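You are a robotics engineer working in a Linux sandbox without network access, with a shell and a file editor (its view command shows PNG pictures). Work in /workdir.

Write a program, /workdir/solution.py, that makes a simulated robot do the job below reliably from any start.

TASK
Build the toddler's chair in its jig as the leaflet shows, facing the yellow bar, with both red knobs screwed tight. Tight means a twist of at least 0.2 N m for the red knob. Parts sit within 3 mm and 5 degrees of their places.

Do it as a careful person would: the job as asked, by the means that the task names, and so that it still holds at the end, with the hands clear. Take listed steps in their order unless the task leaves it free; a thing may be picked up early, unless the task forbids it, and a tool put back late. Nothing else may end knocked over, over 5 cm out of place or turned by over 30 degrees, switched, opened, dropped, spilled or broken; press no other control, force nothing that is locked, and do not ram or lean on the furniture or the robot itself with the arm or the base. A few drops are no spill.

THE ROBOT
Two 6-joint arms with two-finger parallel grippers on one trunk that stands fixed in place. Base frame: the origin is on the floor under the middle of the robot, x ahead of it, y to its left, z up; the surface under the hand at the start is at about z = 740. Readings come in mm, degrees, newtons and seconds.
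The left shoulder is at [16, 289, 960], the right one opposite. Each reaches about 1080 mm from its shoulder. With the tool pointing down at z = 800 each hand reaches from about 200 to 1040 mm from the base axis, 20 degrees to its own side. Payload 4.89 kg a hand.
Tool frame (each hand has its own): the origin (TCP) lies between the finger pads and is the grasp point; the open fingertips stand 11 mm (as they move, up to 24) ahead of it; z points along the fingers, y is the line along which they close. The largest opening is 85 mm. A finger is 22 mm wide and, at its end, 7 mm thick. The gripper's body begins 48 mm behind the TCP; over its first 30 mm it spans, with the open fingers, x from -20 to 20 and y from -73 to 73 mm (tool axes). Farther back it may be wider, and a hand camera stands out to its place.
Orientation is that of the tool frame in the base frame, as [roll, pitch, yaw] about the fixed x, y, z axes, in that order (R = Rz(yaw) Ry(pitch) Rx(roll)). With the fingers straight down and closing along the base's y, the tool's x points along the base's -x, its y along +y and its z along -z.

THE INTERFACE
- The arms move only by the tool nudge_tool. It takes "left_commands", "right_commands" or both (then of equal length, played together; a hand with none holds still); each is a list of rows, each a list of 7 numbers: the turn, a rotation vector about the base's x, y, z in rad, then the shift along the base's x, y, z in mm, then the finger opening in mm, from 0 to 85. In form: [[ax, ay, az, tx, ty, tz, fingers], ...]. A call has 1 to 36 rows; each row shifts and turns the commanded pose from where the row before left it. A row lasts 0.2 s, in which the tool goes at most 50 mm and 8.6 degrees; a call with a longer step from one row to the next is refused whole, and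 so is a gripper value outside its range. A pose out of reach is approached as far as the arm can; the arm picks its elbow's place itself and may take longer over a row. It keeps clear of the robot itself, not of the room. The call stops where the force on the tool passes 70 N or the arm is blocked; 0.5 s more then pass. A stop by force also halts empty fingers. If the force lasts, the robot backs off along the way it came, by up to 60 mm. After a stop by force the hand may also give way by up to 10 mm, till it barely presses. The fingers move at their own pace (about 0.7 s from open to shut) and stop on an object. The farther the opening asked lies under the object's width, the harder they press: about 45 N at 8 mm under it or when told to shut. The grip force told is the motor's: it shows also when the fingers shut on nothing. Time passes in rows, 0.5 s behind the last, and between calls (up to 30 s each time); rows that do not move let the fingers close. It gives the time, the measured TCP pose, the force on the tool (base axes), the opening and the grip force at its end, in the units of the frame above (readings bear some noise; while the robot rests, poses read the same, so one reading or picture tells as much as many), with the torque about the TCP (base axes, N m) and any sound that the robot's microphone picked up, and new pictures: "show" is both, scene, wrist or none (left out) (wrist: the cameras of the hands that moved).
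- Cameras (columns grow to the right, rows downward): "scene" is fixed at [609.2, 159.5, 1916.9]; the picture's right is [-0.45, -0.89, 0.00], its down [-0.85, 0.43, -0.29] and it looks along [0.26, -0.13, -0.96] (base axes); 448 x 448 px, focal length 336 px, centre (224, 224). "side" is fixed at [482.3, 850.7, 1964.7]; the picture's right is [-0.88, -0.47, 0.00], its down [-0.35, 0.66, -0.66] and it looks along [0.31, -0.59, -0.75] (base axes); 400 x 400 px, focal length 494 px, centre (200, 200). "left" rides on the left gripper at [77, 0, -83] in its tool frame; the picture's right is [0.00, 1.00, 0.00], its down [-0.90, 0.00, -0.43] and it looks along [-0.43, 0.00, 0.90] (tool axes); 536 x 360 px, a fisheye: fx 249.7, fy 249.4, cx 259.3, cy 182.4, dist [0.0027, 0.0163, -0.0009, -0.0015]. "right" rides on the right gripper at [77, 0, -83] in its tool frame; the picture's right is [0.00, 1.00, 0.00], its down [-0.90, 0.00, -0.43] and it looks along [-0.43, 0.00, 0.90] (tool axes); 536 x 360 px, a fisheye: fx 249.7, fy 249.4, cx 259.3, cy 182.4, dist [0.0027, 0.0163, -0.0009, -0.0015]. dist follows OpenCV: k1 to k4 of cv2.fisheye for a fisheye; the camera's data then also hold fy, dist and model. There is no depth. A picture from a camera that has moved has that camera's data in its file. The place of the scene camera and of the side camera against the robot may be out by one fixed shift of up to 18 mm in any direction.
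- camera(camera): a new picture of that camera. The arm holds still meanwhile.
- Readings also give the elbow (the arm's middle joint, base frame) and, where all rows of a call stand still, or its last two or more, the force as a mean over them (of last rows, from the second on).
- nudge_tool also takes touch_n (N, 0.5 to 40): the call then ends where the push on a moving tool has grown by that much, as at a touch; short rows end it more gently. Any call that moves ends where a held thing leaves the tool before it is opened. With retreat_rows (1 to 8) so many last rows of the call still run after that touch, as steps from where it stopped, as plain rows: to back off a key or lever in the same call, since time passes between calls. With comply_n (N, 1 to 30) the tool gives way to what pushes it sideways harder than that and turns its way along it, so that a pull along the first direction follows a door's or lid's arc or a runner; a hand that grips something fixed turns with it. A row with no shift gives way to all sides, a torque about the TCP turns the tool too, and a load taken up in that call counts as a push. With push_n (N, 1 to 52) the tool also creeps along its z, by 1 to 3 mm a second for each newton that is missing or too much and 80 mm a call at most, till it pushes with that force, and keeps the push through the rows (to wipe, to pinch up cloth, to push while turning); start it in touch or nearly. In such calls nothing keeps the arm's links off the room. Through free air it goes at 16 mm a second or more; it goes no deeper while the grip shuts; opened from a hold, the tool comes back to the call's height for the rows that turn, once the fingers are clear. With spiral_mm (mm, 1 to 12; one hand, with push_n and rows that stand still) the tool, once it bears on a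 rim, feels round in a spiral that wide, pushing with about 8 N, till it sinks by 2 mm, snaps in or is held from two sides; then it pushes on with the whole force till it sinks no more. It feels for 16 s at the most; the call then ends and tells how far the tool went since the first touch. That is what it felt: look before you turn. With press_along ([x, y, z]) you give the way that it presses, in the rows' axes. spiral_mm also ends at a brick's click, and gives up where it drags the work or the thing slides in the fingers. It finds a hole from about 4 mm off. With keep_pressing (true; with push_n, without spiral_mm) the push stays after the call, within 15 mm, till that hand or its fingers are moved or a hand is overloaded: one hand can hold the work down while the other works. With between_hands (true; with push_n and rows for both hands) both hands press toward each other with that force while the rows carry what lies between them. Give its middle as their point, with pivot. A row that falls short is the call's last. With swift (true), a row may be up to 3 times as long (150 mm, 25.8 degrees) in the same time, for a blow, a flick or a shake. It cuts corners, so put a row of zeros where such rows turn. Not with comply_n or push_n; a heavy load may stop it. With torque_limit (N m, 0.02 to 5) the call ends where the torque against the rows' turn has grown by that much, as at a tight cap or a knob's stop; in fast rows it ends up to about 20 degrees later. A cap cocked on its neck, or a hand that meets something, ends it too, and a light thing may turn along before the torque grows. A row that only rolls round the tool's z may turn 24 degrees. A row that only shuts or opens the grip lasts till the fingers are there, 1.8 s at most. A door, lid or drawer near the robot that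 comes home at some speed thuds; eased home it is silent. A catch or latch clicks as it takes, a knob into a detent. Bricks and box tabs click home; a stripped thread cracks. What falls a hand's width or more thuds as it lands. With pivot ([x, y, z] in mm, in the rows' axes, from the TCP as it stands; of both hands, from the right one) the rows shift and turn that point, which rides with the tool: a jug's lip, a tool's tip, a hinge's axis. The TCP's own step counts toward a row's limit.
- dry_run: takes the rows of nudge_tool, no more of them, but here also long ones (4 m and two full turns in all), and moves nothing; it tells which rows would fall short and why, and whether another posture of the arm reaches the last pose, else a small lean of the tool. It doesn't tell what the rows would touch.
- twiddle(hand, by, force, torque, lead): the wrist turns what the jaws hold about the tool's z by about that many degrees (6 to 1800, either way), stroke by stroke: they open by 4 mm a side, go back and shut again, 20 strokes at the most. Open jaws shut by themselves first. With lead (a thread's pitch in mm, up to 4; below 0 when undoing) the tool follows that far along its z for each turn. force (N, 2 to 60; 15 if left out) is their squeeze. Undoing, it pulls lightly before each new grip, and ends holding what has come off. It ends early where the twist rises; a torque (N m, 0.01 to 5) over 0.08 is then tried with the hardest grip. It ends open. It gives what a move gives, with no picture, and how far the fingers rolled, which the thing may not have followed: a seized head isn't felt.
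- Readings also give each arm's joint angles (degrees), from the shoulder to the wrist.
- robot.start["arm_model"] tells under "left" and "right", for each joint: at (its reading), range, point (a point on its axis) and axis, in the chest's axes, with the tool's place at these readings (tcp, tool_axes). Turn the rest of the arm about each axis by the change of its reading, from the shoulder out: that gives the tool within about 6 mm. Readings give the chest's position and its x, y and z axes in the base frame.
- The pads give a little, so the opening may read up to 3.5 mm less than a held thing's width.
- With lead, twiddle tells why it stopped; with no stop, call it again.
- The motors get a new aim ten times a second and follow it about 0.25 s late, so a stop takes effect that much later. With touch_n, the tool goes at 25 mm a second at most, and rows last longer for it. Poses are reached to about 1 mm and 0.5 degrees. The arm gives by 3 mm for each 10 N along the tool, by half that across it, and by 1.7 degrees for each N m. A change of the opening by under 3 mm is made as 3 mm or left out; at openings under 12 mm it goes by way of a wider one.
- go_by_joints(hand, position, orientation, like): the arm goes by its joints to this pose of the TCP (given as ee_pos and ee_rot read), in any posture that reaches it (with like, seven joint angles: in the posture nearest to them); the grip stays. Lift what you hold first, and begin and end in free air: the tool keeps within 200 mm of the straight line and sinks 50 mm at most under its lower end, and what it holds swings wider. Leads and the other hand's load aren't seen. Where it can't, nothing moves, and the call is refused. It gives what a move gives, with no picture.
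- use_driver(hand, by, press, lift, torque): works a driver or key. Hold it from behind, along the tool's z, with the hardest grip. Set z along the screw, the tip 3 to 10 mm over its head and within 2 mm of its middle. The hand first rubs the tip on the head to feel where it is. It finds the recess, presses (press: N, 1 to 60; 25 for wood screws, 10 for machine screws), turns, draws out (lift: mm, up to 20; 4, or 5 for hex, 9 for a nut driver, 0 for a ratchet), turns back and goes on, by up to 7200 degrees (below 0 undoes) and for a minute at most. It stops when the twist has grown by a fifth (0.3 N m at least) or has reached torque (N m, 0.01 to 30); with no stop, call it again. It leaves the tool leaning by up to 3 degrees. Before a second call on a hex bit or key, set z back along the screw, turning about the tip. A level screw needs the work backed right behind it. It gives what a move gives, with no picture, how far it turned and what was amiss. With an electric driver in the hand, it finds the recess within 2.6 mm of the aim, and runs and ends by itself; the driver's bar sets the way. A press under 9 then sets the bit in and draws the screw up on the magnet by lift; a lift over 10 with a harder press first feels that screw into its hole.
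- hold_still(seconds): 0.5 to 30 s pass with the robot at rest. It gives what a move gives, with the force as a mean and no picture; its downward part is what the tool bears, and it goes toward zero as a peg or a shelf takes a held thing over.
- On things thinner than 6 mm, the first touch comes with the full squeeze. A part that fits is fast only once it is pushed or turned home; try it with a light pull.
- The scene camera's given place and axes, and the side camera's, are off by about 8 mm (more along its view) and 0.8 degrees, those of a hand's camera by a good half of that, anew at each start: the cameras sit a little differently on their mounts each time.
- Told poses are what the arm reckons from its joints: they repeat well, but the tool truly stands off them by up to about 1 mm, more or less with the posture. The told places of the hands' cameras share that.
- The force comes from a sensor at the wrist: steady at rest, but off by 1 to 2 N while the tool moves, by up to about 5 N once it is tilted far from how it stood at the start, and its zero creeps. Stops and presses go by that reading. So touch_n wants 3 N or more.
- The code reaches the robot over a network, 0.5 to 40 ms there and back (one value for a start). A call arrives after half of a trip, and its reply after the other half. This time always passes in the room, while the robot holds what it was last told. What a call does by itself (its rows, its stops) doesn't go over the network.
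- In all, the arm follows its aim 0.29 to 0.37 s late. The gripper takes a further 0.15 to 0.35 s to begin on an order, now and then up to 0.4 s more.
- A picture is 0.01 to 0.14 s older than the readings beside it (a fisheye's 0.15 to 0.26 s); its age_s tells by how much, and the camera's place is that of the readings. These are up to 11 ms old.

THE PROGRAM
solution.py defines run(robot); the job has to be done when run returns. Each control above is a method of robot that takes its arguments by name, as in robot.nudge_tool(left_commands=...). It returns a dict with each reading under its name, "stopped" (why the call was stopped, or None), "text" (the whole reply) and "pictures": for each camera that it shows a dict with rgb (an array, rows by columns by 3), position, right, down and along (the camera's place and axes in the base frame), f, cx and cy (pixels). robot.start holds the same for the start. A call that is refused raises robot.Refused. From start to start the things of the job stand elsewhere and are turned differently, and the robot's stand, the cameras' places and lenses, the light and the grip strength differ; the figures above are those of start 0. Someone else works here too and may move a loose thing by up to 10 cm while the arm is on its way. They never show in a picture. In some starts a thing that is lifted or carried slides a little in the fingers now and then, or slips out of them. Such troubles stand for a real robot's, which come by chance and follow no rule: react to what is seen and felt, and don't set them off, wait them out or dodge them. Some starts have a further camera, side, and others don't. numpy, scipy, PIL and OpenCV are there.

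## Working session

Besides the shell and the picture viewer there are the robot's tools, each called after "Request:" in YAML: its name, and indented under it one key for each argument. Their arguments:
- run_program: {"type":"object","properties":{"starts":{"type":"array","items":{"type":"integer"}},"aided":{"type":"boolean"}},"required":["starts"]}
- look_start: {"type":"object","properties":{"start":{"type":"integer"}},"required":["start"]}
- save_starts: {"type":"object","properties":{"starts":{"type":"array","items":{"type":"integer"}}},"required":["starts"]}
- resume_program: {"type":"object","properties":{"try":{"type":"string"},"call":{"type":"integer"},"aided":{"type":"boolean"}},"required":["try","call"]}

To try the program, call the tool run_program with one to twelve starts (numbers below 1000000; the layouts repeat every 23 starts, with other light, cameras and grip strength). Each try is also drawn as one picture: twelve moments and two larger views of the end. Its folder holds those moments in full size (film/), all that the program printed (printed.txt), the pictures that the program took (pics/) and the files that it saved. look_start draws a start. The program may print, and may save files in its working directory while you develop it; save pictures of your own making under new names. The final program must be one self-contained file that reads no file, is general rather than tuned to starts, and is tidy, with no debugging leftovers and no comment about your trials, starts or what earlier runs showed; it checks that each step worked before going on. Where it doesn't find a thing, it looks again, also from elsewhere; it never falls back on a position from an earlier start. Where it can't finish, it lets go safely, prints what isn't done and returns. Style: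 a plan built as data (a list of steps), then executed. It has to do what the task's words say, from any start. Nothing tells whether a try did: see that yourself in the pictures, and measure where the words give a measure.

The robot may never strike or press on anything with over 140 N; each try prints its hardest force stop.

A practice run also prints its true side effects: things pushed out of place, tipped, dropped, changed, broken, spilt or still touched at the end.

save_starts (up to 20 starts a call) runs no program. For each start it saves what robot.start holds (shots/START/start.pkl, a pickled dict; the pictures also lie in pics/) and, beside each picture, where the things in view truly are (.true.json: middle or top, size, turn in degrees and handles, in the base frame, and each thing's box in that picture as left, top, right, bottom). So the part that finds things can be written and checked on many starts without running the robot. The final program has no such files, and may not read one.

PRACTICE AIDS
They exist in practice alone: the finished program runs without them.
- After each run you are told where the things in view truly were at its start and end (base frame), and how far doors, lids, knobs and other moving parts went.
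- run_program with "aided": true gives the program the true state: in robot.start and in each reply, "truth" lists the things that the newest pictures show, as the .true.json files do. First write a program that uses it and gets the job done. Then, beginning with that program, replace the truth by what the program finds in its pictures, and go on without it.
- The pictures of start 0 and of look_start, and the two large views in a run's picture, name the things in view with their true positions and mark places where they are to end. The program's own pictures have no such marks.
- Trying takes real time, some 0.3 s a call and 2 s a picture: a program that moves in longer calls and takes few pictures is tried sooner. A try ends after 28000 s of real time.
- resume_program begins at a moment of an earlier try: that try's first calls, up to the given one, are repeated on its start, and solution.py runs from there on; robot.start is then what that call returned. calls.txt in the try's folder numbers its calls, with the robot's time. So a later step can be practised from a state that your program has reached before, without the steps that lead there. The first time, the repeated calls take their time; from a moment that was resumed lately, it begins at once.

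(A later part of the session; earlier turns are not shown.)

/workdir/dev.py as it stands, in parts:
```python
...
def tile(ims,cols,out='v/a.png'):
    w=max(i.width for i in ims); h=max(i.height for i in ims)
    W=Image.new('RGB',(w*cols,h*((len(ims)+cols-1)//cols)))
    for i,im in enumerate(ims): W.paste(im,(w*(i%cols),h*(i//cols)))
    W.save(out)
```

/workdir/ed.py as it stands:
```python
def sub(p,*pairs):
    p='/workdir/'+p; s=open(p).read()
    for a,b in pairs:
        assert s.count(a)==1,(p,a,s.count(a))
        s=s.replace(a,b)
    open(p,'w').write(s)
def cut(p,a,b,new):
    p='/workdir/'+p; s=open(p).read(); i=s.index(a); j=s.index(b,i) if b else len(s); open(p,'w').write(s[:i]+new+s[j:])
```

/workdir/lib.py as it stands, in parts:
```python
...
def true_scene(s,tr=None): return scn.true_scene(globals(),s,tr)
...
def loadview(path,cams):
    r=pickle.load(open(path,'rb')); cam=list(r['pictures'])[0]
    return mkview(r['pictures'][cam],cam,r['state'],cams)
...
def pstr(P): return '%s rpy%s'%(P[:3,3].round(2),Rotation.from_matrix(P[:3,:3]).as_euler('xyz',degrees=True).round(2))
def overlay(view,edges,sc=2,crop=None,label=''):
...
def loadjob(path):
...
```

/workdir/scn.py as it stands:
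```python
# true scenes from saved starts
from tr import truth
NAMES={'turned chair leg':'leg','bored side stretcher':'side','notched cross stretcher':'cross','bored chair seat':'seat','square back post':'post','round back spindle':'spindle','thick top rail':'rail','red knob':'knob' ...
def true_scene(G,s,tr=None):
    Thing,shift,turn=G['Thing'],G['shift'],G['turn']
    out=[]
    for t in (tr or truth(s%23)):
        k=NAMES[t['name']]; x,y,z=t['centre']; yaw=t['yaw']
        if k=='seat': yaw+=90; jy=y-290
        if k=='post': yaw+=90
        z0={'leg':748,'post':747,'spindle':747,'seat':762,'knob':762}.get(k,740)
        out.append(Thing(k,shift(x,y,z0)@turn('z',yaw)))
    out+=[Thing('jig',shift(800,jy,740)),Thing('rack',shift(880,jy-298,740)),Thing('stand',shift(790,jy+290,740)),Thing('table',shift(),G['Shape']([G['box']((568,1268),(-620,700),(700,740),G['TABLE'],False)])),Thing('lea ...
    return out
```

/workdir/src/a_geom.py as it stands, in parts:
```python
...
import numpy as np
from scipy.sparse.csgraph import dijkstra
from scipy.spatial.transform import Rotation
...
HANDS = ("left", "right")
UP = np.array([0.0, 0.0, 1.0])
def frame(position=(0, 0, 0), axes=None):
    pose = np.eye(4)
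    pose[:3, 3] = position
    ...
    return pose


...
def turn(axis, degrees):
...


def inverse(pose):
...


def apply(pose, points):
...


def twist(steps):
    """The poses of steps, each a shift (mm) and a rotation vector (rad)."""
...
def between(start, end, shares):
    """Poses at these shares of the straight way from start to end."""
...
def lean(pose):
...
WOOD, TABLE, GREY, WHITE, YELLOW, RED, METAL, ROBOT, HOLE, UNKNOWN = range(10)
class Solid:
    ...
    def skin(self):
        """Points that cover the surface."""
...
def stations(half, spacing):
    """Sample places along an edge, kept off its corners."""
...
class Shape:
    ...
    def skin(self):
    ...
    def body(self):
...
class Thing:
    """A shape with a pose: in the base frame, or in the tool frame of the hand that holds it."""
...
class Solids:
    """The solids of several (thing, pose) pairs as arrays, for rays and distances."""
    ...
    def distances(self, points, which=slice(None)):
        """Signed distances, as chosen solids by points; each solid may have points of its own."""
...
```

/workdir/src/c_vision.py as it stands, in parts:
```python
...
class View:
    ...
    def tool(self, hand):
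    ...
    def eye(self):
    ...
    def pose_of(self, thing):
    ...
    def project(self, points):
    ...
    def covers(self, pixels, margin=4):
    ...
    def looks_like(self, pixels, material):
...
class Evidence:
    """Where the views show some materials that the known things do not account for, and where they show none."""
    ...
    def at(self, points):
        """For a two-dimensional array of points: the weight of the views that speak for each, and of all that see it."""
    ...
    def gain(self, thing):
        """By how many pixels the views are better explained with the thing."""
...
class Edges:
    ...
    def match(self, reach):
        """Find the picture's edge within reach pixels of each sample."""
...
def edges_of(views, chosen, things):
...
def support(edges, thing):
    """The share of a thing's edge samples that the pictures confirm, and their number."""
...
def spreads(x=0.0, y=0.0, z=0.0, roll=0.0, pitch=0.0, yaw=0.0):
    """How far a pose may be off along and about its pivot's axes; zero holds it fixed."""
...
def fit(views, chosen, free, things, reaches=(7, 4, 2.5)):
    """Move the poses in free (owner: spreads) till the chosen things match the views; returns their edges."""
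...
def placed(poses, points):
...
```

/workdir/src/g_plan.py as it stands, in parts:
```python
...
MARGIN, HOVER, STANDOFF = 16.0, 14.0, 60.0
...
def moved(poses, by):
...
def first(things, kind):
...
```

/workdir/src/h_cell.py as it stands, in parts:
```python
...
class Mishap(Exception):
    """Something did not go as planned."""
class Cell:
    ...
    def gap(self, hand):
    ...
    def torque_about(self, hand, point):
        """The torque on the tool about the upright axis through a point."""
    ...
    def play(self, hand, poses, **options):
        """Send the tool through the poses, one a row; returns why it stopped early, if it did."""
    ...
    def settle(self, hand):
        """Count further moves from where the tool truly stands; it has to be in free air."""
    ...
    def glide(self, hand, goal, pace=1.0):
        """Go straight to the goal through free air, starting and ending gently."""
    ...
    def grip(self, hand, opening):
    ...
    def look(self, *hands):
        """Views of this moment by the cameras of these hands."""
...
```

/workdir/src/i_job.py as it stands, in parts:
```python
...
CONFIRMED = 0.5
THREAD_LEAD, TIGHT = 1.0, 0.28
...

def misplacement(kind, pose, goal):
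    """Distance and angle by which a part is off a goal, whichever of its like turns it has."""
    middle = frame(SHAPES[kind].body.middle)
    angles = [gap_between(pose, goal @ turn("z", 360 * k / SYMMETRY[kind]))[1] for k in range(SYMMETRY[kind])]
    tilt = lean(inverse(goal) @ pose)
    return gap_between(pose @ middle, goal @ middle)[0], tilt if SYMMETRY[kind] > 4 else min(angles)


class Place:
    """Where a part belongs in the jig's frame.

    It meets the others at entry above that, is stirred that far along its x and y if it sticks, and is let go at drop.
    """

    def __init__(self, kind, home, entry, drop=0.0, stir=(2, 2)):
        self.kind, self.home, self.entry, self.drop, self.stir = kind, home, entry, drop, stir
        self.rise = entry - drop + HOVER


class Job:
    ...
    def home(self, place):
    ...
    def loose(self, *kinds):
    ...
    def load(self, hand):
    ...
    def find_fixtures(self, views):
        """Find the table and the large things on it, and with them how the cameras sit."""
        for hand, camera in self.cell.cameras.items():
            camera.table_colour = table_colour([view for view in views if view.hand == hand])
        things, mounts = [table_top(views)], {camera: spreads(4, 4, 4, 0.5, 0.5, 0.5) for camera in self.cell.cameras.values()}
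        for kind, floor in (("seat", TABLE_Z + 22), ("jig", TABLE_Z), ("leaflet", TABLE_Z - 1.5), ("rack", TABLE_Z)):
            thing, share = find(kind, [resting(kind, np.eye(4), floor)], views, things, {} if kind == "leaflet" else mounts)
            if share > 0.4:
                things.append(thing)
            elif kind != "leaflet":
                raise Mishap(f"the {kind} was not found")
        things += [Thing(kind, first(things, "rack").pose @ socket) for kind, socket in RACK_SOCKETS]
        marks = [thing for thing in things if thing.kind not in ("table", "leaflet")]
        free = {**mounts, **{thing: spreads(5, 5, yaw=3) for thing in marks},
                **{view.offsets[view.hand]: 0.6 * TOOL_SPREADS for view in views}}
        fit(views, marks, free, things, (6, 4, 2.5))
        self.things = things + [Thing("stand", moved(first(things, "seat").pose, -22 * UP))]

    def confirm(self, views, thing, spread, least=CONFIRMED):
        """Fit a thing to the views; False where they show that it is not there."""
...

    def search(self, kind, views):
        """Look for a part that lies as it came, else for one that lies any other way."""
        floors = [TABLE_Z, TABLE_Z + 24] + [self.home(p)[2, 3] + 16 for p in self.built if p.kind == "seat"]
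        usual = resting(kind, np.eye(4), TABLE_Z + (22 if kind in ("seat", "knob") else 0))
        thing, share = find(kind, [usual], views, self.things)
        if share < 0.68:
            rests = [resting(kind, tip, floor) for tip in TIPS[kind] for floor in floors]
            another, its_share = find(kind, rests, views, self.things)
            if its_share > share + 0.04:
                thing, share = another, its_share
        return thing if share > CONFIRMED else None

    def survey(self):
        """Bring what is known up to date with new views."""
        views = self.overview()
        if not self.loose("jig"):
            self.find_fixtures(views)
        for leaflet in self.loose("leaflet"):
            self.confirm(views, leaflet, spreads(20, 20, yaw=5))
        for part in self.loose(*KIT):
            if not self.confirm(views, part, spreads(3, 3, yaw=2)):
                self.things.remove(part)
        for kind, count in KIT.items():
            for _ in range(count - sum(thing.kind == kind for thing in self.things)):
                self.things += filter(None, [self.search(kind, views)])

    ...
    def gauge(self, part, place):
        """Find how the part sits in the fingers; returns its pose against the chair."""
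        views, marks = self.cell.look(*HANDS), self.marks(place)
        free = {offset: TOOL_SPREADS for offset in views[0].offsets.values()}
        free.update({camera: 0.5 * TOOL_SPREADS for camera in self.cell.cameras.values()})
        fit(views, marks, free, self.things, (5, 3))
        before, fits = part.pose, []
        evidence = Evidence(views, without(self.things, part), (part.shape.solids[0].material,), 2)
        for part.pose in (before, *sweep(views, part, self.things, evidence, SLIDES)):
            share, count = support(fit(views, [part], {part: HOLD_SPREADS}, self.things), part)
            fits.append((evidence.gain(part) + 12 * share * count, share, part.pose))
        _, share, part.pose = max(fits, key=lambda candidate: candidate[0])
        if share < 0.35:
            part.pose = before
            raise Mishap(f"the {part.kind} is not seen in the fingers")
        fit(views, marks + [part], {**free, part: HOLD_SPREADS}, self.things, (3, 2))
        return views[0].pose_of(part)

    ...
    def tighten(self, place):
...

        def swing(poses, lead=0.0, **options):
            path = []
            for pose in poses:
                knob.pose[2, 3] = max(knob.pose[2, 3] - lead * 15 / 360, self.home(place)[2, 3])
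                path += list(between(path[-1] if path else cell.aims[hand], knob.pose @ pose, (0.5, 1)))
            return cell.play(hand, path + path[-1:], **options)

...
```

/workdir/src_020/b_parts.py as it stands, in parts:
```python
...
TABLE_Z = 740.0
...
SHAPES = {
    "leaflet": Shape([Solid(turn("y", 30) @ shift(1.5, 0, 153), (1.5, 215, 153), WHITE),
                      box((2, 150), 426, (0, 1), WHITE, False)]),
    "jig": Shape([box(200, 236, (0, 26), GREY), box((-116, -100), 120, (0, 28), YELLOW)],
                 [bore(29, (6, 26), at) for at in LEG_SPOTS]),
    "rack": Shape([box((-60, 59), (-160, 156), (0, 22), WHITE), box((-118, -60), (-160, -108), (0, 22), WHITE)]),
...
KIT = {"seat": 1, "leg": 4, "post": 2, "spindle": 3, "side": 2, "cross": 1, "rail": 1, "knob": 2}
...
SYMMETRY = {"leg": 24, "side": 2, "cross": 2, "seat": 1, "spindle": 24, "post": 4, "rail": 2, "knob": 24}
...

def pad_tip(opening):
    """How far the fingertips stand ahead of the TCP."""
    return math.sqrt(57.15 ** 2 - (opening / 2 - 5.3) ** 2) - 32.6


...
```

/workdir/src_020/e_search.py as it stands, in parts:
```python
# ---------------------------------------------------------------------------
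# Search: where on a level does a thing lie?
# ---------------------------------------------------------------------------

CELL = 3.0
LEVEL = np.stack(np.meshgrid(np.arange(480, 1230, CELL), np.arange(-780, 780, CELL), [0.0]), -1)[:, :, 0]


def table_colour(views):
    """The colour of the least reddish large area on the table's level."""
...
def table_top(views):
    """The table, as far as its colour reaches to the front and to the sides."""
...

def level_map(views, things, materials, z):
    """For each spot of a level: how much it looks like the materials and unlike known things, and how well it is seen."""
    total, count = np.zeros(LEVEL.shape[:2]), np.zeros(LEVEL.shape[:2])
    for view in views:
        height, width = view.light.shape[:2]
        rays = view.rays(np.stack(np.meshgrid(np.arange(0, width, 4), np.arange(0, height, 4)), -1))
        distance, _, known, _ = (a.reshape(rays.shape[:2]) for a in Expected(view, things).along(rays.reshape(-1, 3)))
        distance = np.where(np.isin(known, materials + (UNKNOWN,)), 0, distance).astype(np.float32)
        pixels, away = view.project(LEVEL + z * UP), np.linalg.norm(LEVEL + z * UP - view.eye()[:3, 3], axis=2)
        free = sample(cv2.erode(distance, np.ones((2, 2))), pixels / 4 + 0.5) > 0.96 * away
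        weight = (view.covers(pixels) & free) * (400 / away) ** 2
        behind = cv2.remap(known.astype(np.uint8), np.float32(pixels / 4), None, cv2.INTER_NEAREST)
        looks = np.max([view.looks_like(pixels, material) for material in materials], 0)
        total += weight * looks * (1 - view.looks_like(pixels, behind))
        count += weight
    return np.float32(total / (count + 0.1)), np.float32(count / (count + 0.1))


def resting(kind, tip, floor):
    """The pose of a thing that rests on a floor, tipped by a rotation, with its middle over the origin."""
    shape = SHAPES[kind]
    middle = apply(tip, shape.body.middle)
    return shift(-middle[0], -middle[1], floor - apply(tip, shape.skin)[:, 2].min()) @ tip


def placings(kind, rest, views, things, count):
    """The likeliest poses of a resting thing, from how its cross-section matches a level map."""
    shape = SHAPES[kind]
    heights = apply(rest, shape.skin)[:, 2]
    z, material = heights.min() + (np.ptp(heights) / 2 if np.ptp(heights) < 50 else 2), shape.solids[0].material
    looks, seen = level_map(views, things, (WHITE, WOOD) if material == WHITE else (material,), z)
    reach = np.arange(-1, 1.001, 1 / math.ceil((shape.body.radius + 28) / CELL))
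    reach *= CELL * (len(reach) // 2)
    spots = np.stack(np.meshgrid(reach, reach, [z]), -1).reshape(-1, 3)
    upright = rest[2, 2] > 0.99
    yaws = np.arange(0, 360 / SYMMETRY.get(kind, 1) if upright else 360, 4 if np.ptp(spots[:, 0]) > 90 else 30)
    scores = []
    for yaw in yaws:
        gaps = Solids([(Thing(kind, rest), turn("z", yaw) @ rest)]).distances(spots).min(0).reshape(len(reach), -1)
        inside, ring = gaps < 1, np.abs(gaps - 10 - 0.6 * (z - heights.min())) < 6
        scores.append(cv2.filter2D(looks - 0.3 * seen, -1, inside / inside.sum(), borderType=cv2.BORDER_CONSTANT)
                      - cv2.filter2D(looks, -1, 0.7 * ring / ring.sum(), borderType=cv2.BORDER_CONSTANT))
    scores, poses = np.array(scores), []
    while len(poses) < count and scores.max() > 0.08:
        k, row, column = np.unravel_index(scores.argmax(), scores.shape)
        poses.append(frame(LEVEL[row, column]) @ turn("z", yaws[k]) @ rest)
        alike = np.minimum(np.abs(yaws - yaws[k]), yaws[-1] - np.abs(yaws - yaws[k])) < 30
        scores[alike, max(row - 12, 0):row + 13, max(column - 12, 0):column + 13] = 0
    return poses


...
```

```bash
cd /workdir && python - <<'E'
from ed import *
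cut('src/i_job.py',"        def swing(poses, lead=0.0, **options):",None,'''        def swing(poses, lead=0.0):
            """Go through the poses, sinking with the thread; returns the twist on the tool at the last."""
            path = []
            for pose in poses:
                knob.pose[2, 3] = max(knob.pose[2, 3] - lead * 15 / 360, self.home(place)[2, 3])
                path += list(between(path[-1] if path else cell.aims[hand], knob.pose @ pose, (0.5, 1)))
            cell.play(hand, path + path[-1:])
            return cell.torque_about(hand, knob.pose[:3, 3])

        idle = [swing([station]) for station in stations[::-1]][::-1]
        for _ in range(4000 // (15 * (len(stations) - 1))):
            cell.grip(hand, 10)
            if cell.gap(hand) < 23:
                cell.grip(hand, opening)
                raise Mishap("the fingers missed the knob")
            pace = len(stations) - 1 if (knob.pose - self.home(place))[2, 3] > 1.3 else 1
            for k in range(pace, len(stations), pace):
                held = swing(stations[k + 1 - pace:k + 1], THREAD_LEAD)
                if held - idle[k] > TIGHT:
                    break
            cell.grip(hand, opening)
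            cell.settle(hand)
            idle[k] = cell.torque_about(hand, knob.pose[:3, 3])
            if pace == 1 and held - idle[k] > TIGHT:
                return cell.glide(hand, moved(cell.tool(hand), STANDOFF * ways[k]), 0.5)
            swing(stations[k - 1::-1])
        raise Mishap("the knob does not get tight")
''')
cut('src/e_search.py',"def level_map(","def resting(","")
cut('src/e_search.py',"def placings(",None,'''def materials_of(kind):
    material = SHAPES[kind].solids[0].material
    return (WHITE, WOOD) if material == WHITE else (material,)


def placings(kind, rest, evidence, count=6):
    """The likeliest poses of a resting thing, from how its cross-section matches the evidence on a level."""
    shape = SHAPES[kind]
    heights = apply(rest, shape.skin)[:, 2]
    z = heights.min() + (np.ptp(heights) / 2 if np.ptp(heights) < 50 else 2)
    ayes, votes = evidence.at(LEVEL + z * UP)
    looks, seen = ayes / (votes + 0.1), votes / (votes + 0.1)
    steps = math.ceil((shape.body.radius + 28) / CELL)
    reach = CELL * np.arange(-steps, steps + 1)
    spots = np.stack(np.meshgrid(reach, reach, [z]), -1).reshape(-1, 3)
    yaws = np.arange(0, 360 / SYMMETRY.get(kind, 1) if lean(rest) < 1 else 360, 30 if kind == "knob" else 4)
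    scores = []
    for yaw in yaws:
        gaps = Solids([(Thing(kind, rest), turn("z", yaw) @ rest)]).distances(spots).min(0).reshape(len(reach), -1)
        inside, ring = gaps < 1, np.abs(gaps - 10 - 0.6 * (z - heights.min())) < 6
        scores.append(cv2.filter2D(looks - 0.3 * seen, -1, inside / inside.sum(), borderType=cv2.BORDER_CONSTANT)
                      - cv2.filter2D(looks, -1, 0.7 * ring / ring.sum(), borderType=cv2.BORDER_CONSTANT))
    scores, poses = np.array(scores), []
    while len(poses) < count and scores.max() > 0.08:
        k, row, column = np.unravel_index(scores.argmax(), scores.shape)
        poses.append(frame(LEVEL[row, column]) @ turn("z", yaws[k]) @ rest)
        alike = np.minimum(np.abs(yaws - yaws[k]), yaws[-1] - np.abs(yaws - yaws[k])) < 30
        scores[alike, max(row - 12, 0):row + 13, max(column - 12, 0):column + 13] = 0
    return poses


def tumbled(kind, evidence, count=2):
    """The likeliest poses of a thing that may lie anyhow, bred to fill the room that the evidence leaves for it."""
    shape, rng, found = SHAPES[kind], np.random.default_rng(0), []
    ayes, votes = evidence.at(SPACE.reshape(len(SPACE), -1, 3))
    field = ((ayes - 0.6 * votes) / (votes + 0.7)).reshape(SPACE.shape[:3])
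    middle = frame(shape.body.middle)
    core = shape.core[:120] - shape.body.middle

    def scores(poses):
        return map_coordinates(field, ((placed(poses, core) - SPACE[0, 0, 0]) / VOXEL).T, order=1, cval=-0.5).mean(0)

    while count and (field > 0.15).any():
        poses = twist(np.c_[rng.choice(SPACE[field > 0.15], 8000), rng.normal(0, 2, (8000, 3))])
        for scale in np.geomspace(1, 0.04, 16):
            poses = poses[np.argsort(-scores(poses))[:150]]
            steps = rng.normal(0, scale * rng.random((1500, 6)) * spreads(40, 40, 40, 40, 40, 40))
            poses = np.vstack([poses, np.repeat(poses, 10, 0) @ twist(steps)])
        turned = poses[0] @ QUARTER_TURNS
        for pose in turned[scores(turned) > min(0.5 * scores(turned).max(), scores(turned).max() - 0.1)] @ inverse(middle):
            if all(max(misplacement(kind, pose, known)) > 20 for known in found):
                found.append(pose)
        near = np.linalg.norm(SPACE - poses[0, :3, 3], axis=3) < shape.body.radius
        field[near], count = np.minimum(field[near], 0), count - 1
    return found


def find(kind, poses, spread, views, things, also_free=None):
    """The thing that the views confirm best after fitting it from each of the poses, and its share of confirmed edges.

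    The poses in also_free (owner: spreads) are fitted along with it.
    """
    also_free = also_free or {}
    before = {owner: owner.pose for owner in also_free}
    best = (0.0, None, before)
    for pose in poses:
        thing = Thing(kind, pose)
        edges = fit(views, [thing], {thing: spread, **also_free}, things + [thing], (16, 10, 6, 4, 2.5))
        share, count = support(edges, thing)
        if share > best[0] and count > 15:
            best = (share, thing, {owner: owner.pose for owner in also_free})
        for owner in also_free:
            owner.pose = before[owner]
    for owner in also_free:
        owner.pose = best[2][owner]
    return best[1], best[0]
''')
sub('src/e_search.py',('''CELL = 3.0
LEVEL = np.stack(np.meshgrid(np.arange(480, 1230, CELL), np.arange(-780, 780, CELL), [0.0]), -1)[:, :, 0]
''','''CELL, VOXEL = 3.0, 7.0
LEVEL = np.stack(np.meshgrid(np.arange(480, 1230, CELL), np.arange(-780, 780, CELL), [0.0]), -1)[:, :, 0]
SPACE = np.moveaxis(np.mgrid[500:1200:VOXEL, -700:700:VOXEL, TABLE_Z + 1:TABLE_Z + 300:VOXEL], 0, -1)
QUARTER_TURNS = np.array([frame(axes=axes) for axes in Rotation.create_group("O").as_matrix()])
ON_LEVEL, ANYHOW = spreads(20, 20, yaw=8), spreads(10, 10, 10, 10, 10, 10)
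'''),("# Search: where on a level does a thing lie?","# Search: where does a thing lie?"))
sub('src/a_geom.py',("from scipy.sparse","from scipy.ndimage import map_coordinates\nfrom scipy.sparse"))
s=open('src/i_job.py').read(); i=s.index('def misplacement('); j=s.index('class Place:')
mis=s[i:j]; open('src/i_job.py','w').write(s[:i]+s[j:])
sub('src/b_parts.py',("def pad_tip(",mis+"def pad_tip("))
sub('src/i_job.py',('''            thing, share = find(kind, [resting(kind, np.eye(4), floor)], views, things, {} if kind == "leaflet" else mounts)
''','''            poses = placings(kind, resting(kind, np.eye(4), floor), Evidence(views, things, materials_of(kind)))
            thing, share = find(kind, poses, ON_LEVEL, views, things, {} if kind == "leaflet" else mounts)
'''))
cut('src/i_job.py',"    def search(self, kind, views):","    def survey(",'''    def search(self, kind, views):
        """Look for a part that lies as it came, else for one that lies any other way."""
        evidence = Evidence(views, self.things, materials_of(kind))
        usual = resting(kind, np.eye(4), TABLE_Z + (22 if kind in ("seat", "knob") else 0))
        thing, share = find(kind, placings(kind, usual, evidence, 3), ON_LEVEL, views, self.things)
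        if share < 0.75:
            another, its_share = find(kind, tumbled(kind, evidence), ANYHOW, views, self.things)
            if its_share > share + 0.04:
                thing, share = another, its_share
        return thing if share > CONFIRMED else None

''')
sub('src/i_job.py',("(part.shape.solids[0].material,), 2)","materials_of(part.kind), 2)"))
E
cat >> lib.py <<'E'
def loadsurvey(run,last):
    """job and the (up to) ten survey views that end with look number last"""
    fs=sorted(f for f in glob.glob(f'runs/{run}/look*.pkl') if int(f[-8:-4])<=last)[-10:]
    job,_=loadjob(fs[-1]); views=[]
    for f in fs:
        st=pickle.load(open(f,'rb')); job.cell.reply=st['reply']; job.cell.robot.camera=lambda camera:{'pictures':st['pictures']}
        views+=job.cell.look(*st['pictures'])
    return job,views
def crop_about(view,thing,r=90):
    c=view.project(apply(view.pose_of(thing),thing.shape.body.middle)); c=np.clip(c,(r,r),(536-r,360-r)); return [int(c[0]-r),int(c[1]-r),int(c[0]+r),int(c[1]+r)]
def show(views,thing,things,cols=5):
    E=edges_of(views,[thing],things if thing in things else things+[thing])
    for e in E: e.match(2.5)
    tile([overlay(v,E,1.7,crop_about(v,thing)) for v in views],cols)
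E
cat t/f2.py; for r in 020_start1 020_start22 020_start12; do grep -B22 "  search" runs/$r/log.txt | grep "look0\|search" | tr -s ' ' | awk '/look/{l=$1} /search/{print "'$r'",l,$0}'; done
```

```text
from lib import *
import sys
I=np.eye(4)
for s in map(int,sys.argv[1:]):
    cams,views=survey(s); truth=true_scene(s); t=time.time()
    for h in HANDS: cams[h].table_colour=table_colour([v for v in views if v.hand==h])
    things=[table_top(views)]; print(s,things[0].shape.skin.min(0),things[0].shape.skin.max(0))
    mounts={c:spreads(4,4,4,.5,.5,.5) for c in cams.values()}
    def show(x,sh):
        if x is None: print('NONE'); return
        y=min([k for k in truth if k.kind==x.kind],key=lambda k:np.linalg.norm((k.pose-x.pose)[:3,3]))
        print(x.kind,'%.2f'%sh,(x.pose-y.pose)[:2,3].round(1),round((heading(x.pose)-heading(y.pose)+90)%180-90,1),'%.0fs'%(time.time()-t),end=' | ')
    for kind,floor in (('seat',762),('jig',740),('leaflet',738.5),('rack',740)):
        x,sh=find(kind,[resting(kind,I,floor)],views,things,{} if kind=='leaflet' else mounts); show(x,sh); things.append(x)
    things+=[Thing(k,things[-1].pose@p) for k,p in RACK_SOCKETS]
    free=dict(mounts); free.update({x:spreads(5,5,yaw=3) for x in things[1:] if x.kind!='leaflet'})
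    free.update({v.offsets[v.hand]:spreads(.5,.5,.5,.08,.08,.08) for v in views})
    E=fit(views,[x for x in things[1:] if x.kind!='leaflet'],free,things,(6,4,2.5))
    E+=fit(views,[things[3]],{things[3]:spreads(20,20,yaw=5)},things)
    print()
    for x in things[1:5]: show(x,support(E,x)[0])
    for h in HANDS: print(h,pstr(cams[h].pose),end=' ')
    print()
    for kind,floor in (('side',740),('side',740),('cross',740),('rail',740),('knob',762),('knob',762)):
        x,sh=find(kind,[resting(kind,I,floor)],views,things); show(x,sh)
        if x: things.append(x)
    print()
020_start1 look0022  search side [ 674.9 -240.4 740. ] rpy[ 0. 0. 86.]
020_start1 look0022  search side [ 773.4 -240.7 740. ] rpy[ 0. 0. 96.1]
020_start1 look0022  search cross [1031.5 313.7 740. ] rpy[ 0. 0. 88.7]
020_start1 look0022  search rail [960.4 231.7 740. ] rpy[ 0. 0. 78.2]
020_start1 look0022  search knob [ 868. -432.5 762. ] rpy[0. 0. 0.]
020_start1 look0022  search knob [ 819.9 -419.3 762. ] rpy[ 0. 0. -0.]
020_start1 look0381  search post [1116.8 144. 775. ] rpy[ 90. 0. 179.1]
020_start22 look0022  search side [1019.2 123.2 740. ] rpy[0. 0. 4.1]
020_start22 look0022  search side [ 726.1 -149.5 740. ] rpy[ 0. 0. 133.3]
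020_start22 look0022  search cross [803.3 322.2 740. ] rpy[ 0. 0. 168.4]
020_start22 look0022  search rail [978. 454.6 740. ] rpy[ 0. 0. 106.6]
020_start22 look0022  search knob [ 818.2 -285.8 762. ] rpy[ 0. 0. -0.]
020_start22 look0022  search knob [ 876.2 -272.2 762. ] rpy[ 0. 0. -0.]
020_start22 look0049  search side [1057.7 202.1 740. ] rpy[0. 0. 5.4]
020_start22 look0351  search spindle [666.2 43.6 748.8] rpy[ 90. -0. -54.8]
020_start22 look0460  search spindle [718.7 11.6 748.8] rpy[ 90. 0. -65.6]
020_start12 look0022  search side [1037.8 -142.3 740. ] rpy[ 0. 0. -1.2]
020_start12 look0022  search side [ 650. -195.3 740. ] rpy[ 0. 0. 100.6]
020_start12 look0022  search cross [935.1 440.4 740. ] rpy[ 0. 0. 91.8]
020_start12 look0022  search rail [1049. 51.2 740. ] rpy[ 0. 0. 75.5]
020_start12 look0022  search knob [ 790.7 -396. 762. ] rpy[ 0. 0. -0.]
020_start12 look0022  search knob [ 853.6 -370.5 762. ] rpy[0. 0. 0.]
020_start12 look0056  search rail [565.5 60.3 752. ] rpy[90. 0. 89.7]
020_start12 look0463  search rail [558. 49.1 752. ] rpy[ 90. -0. 103.1]
```

```bash
cd /workdir && cat > t/f3.py <<'E'
from lib import *
import sys
def miss(job): return [k for k,n in KIT.items() for _ in range(n-sum(t.kind==k for t in job.things))]
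run,last=sys.argv[1],int(sys.argv[2])
job,views=loadsurvey(run,last)
for part in job.loose(*KIT):
    if not job.confirm(views,part,spreads(3,3,yaw=2)): job.things.remove(part)
for kind in miss(job):
    t=time.time(); ev=Evidence(views,job.things,materials_of(kind)); t1=time.time()-t
    P=tumbled(kind,ev); t2=time.time()-t
    for p in P:
        th,sh=find(kind,[p],ANYHOW,views,job.things)
        if th and '-v' in sys.argv: print('   ',pstr(p@frame(SHAPES[kind].body.middle)),'->',pstr(th.pose@frame(SHAPES[kind].body.middle)),'%.2f'%sh,'%d'%ev.gain(th))
    th=job.search(kind,views)
    print(kind,len(P),'%.1f %.1f'%(t1,t2),th and pstr(th.pose@frame(SHAPES[kind].body.middle)),th and '%.2f/%d'%support(fit(views,[th],{th:ANYHOW},job.things+[th],(2.5,)),th))
    if th: job.things.append(th); show(views,th,job.things)
E
./py t/f3.py 020_start22 460 -v; ./py t/f3.py 020_start12 463; ./py t/f3.py 020_start1 381 -v
```

```text
    [ 675.62 -473.77  982.63] rpy[ 14.57 -51.26 -26.92] -> [ 679.69 -467.67  989.99] rpy[ 13.11 -48.34 -25.83] 0.44 2304
    [ 675.62 -473.77  982.63] rpy[165.43  51.26 153.08] -> [ 679.24 -467.87  988.25] rpy[166.06  49.59 153.79] 0.46 2277
    [ 682.13 -493.69  887.27] rpy[-85.16  -3.13  92.5 ] -> [ 692.06 -486.55  872.97] rpy[-89.65  -3.11  90.25] 0.35 1209
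    [ 682.13 -493.69  887.27] rpy[-94.84   3.13 -87.5 ] -> [ 691.86 -486.81  872.97] rpy[-90.26   3.05 -89.72] 0.34 1209
spindle 4 0.3 1.5 None None
rail 8 0.4 1.7 [574.5   52.77 751.55] rpy[-89.47   0.31 -76.84] 0.91/501
    [ 846.27 -234.7   852.38] rpy[179.49   1.4  137.93] -> [ 845.32 -235.43  833.61] rpy[-179.37   -2.25  107.54] 0.62 5785
    [ 846.27 -234.7   852.38] rpy[  0.51  -1.4  -42.07] -> [ 844.95 -234.56  851.61] rpy[  0.39   0.63 -18.29] 0.78 6438
    [ 590.25 -590.63  896.08] rpy[170.63  22.08  68.35] -> [ 596.26 -600.89  903.75] rpy[164.22  26.67  65.41] 0.54 9
    [ 590.25 -590.63  896.08] rpy[   9.37  -22.08 -111.65] -> [ 601.75 -590.03  900.57] rpy[   9.72  -23.78 -105.15] 0.53 72
    [ 590.25 -590.63  896.08] rpy[ 68.13 -66.11  92.05] -> [ 588.27 -583.9   895.85] rpy[ 72.52 -70.24  86.77] 0.39 9
    [ 590.25 -590.63  896.08] rpy[111.87  66.11 -87.95] -> [ 583.53 -586.73  901.29] rpy[128.35  57.22 -77.57] 0.44 72
post 6 0.3 1.5 [ 844.95 -234.56  851.61] rpy[  0.39   0.63 -18.29] 0.78/487
```

View /workdir/v/a.png

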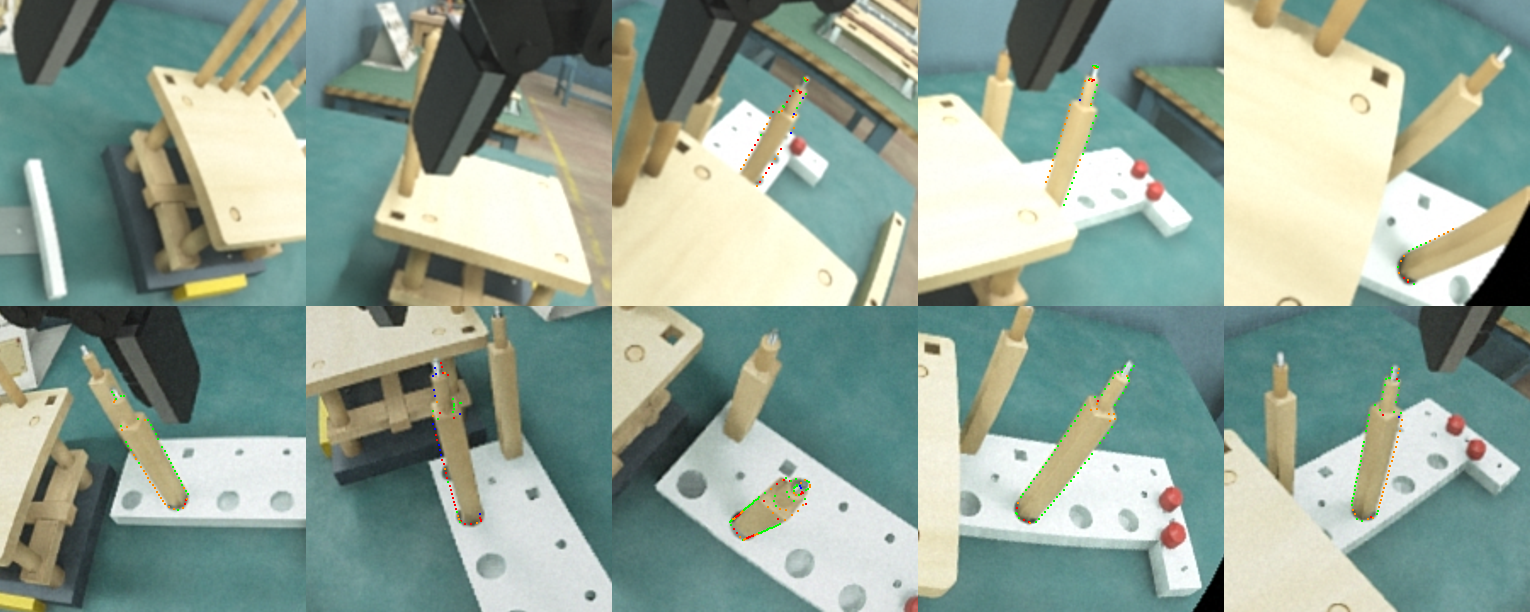

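```bash
cd /workdir && cat > t/f4.py <<'E'
from lib import *
import sys
run,last=sys.argv[1],int(sys.argv[2])
job,views=loadsurvey(run,last)
for part in job.loose(*KIT):
    if not job.confirm(views,part,spreads(3,3,yaw=2)): job.things.remove(part)
ev=Evidence(views,job.things,materials_of(sys.argv[3]) if len(sys.argv)>3 else (WOOD,))
ims=[]
for v,rays,depth,looks in ev.maps:
    im=np.array(v.picture['rgb']).astype(float); up=lambda a:cv2.resize(a,None,fx=3,fy=3,interpolation=cv2.INTER_NEAREST)[:360,:536]
    im*=np.where(up(depth)>0,1,0.45)[...,None]; m=up(looks*(depth>0))[...,None]; im=im*(1-m*.7)+m*.7*np.array([255,0,255])
    ims.append(Image.fromarray(im.astype(np.uint8)).rotate(180).resize((402,270)))
tile(ims,4)
print(first(job.things,'table').shape.skin.min(0),first(job.things,'table').shape.skin.max(0))
E
./py t/f4.py 020_start22 460
```

```text
[ 569. -642.  700.] [1269.  777.  740.]
```

View /workdir/v/a.png

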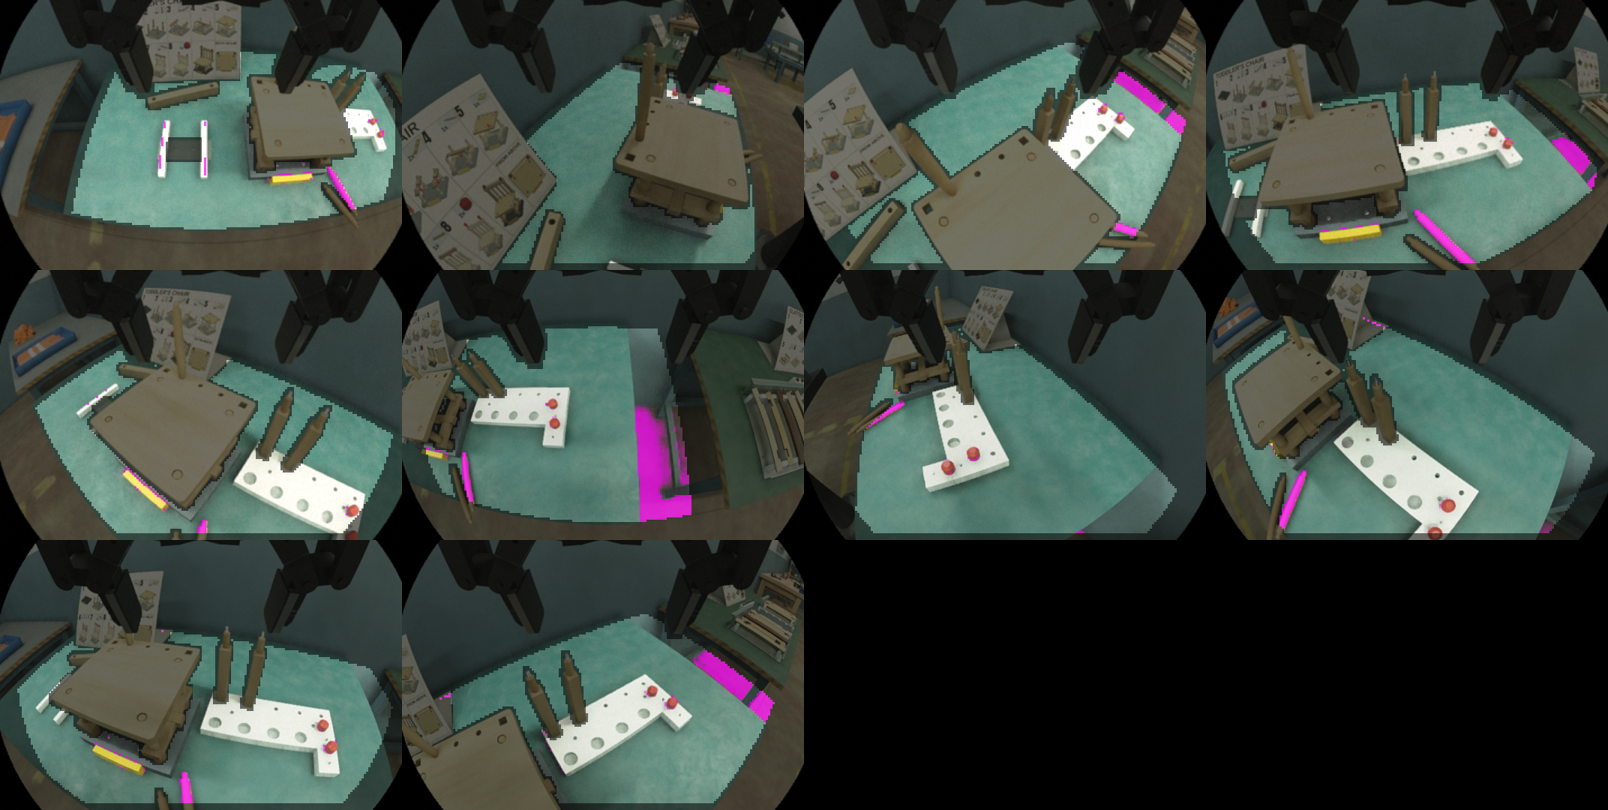

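```bash
cd /workdir && ls runs/ | tr '\n' ' '; cat > t/f5.py <<'E'
from lib import *
import sys
ims=[]
for s in map(int,sys.argv[1:]):
    cams,views=survey(s)
    for h in HANDS: cams[h].table_colour=table_colour([v for v in views if v.hand==h])
    pixels=[v.project(LEVEL+TABLE_Z*UP) for v in views]
    ayes=sum(v.looks_like(p,TABLE)*v.covers(p) for v,p in zip(views,pixels)); votes=sum(v.covers(p)*1.0 for v,p in zip(views,pixels))
    r=ayes/(votes+0.3); t=table_top(views); lo,hi=t.shape.skin.min(0),t.shape.skin.max(0); print(s,lo,hi,true_scene(s)[1].kind,first(true_scene(s),'jig').pose[1,3])
    im=Image.fromarray((r*255).astype(np.uint8)).convert('RGB'); d=ImageDraw.Draw(im); d.rectangle([(lo[0]-480)/3,(lo[1]+780)/3,(hi[0]-480)/3,(hi[1]+780)/3],outline=(255,0,0))
    ims.append(im.transpose(Image.TRANSPOSE).rotate(180))
tile(ims,3)
E
./py t/f5.py $(ls -d runs/017_start* | sed 's/.*start//' | sort -n | tr '\n' ' ')
```

```text
003_start22 004_start0 005_start0 006_start0 007_start0 008_start0 009_start0 010_start0 011_start0 012_start0 013_start0 014_start0 015_start0 016_start0 017_start0 017_start10 017_start12 017_start14 017_start2 017_start22 018_start0 019_start0 019_start12 019_start2 020_start1 020_start10 020_start12 020_start14 020_start16 020_start22 020_start3 020_start6 0 [ 566. -744.  700.] [1266.    681.65  740.  ] side 0.0
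2 [ 569. -588.  700.] [1269.  777.  740.] side 100.0
10 [ 563. -768.  700.] [1263.  756.  740.] side 0.0
12 [ 569. -624.  700.] [1269.  744.  740.] side 50.0
14 [ 569. -720.  700.] [1269.  627.  740.] side -50.0
22 [ 569. -636.  700.] [1269.  777.  740.] side 150.0
```

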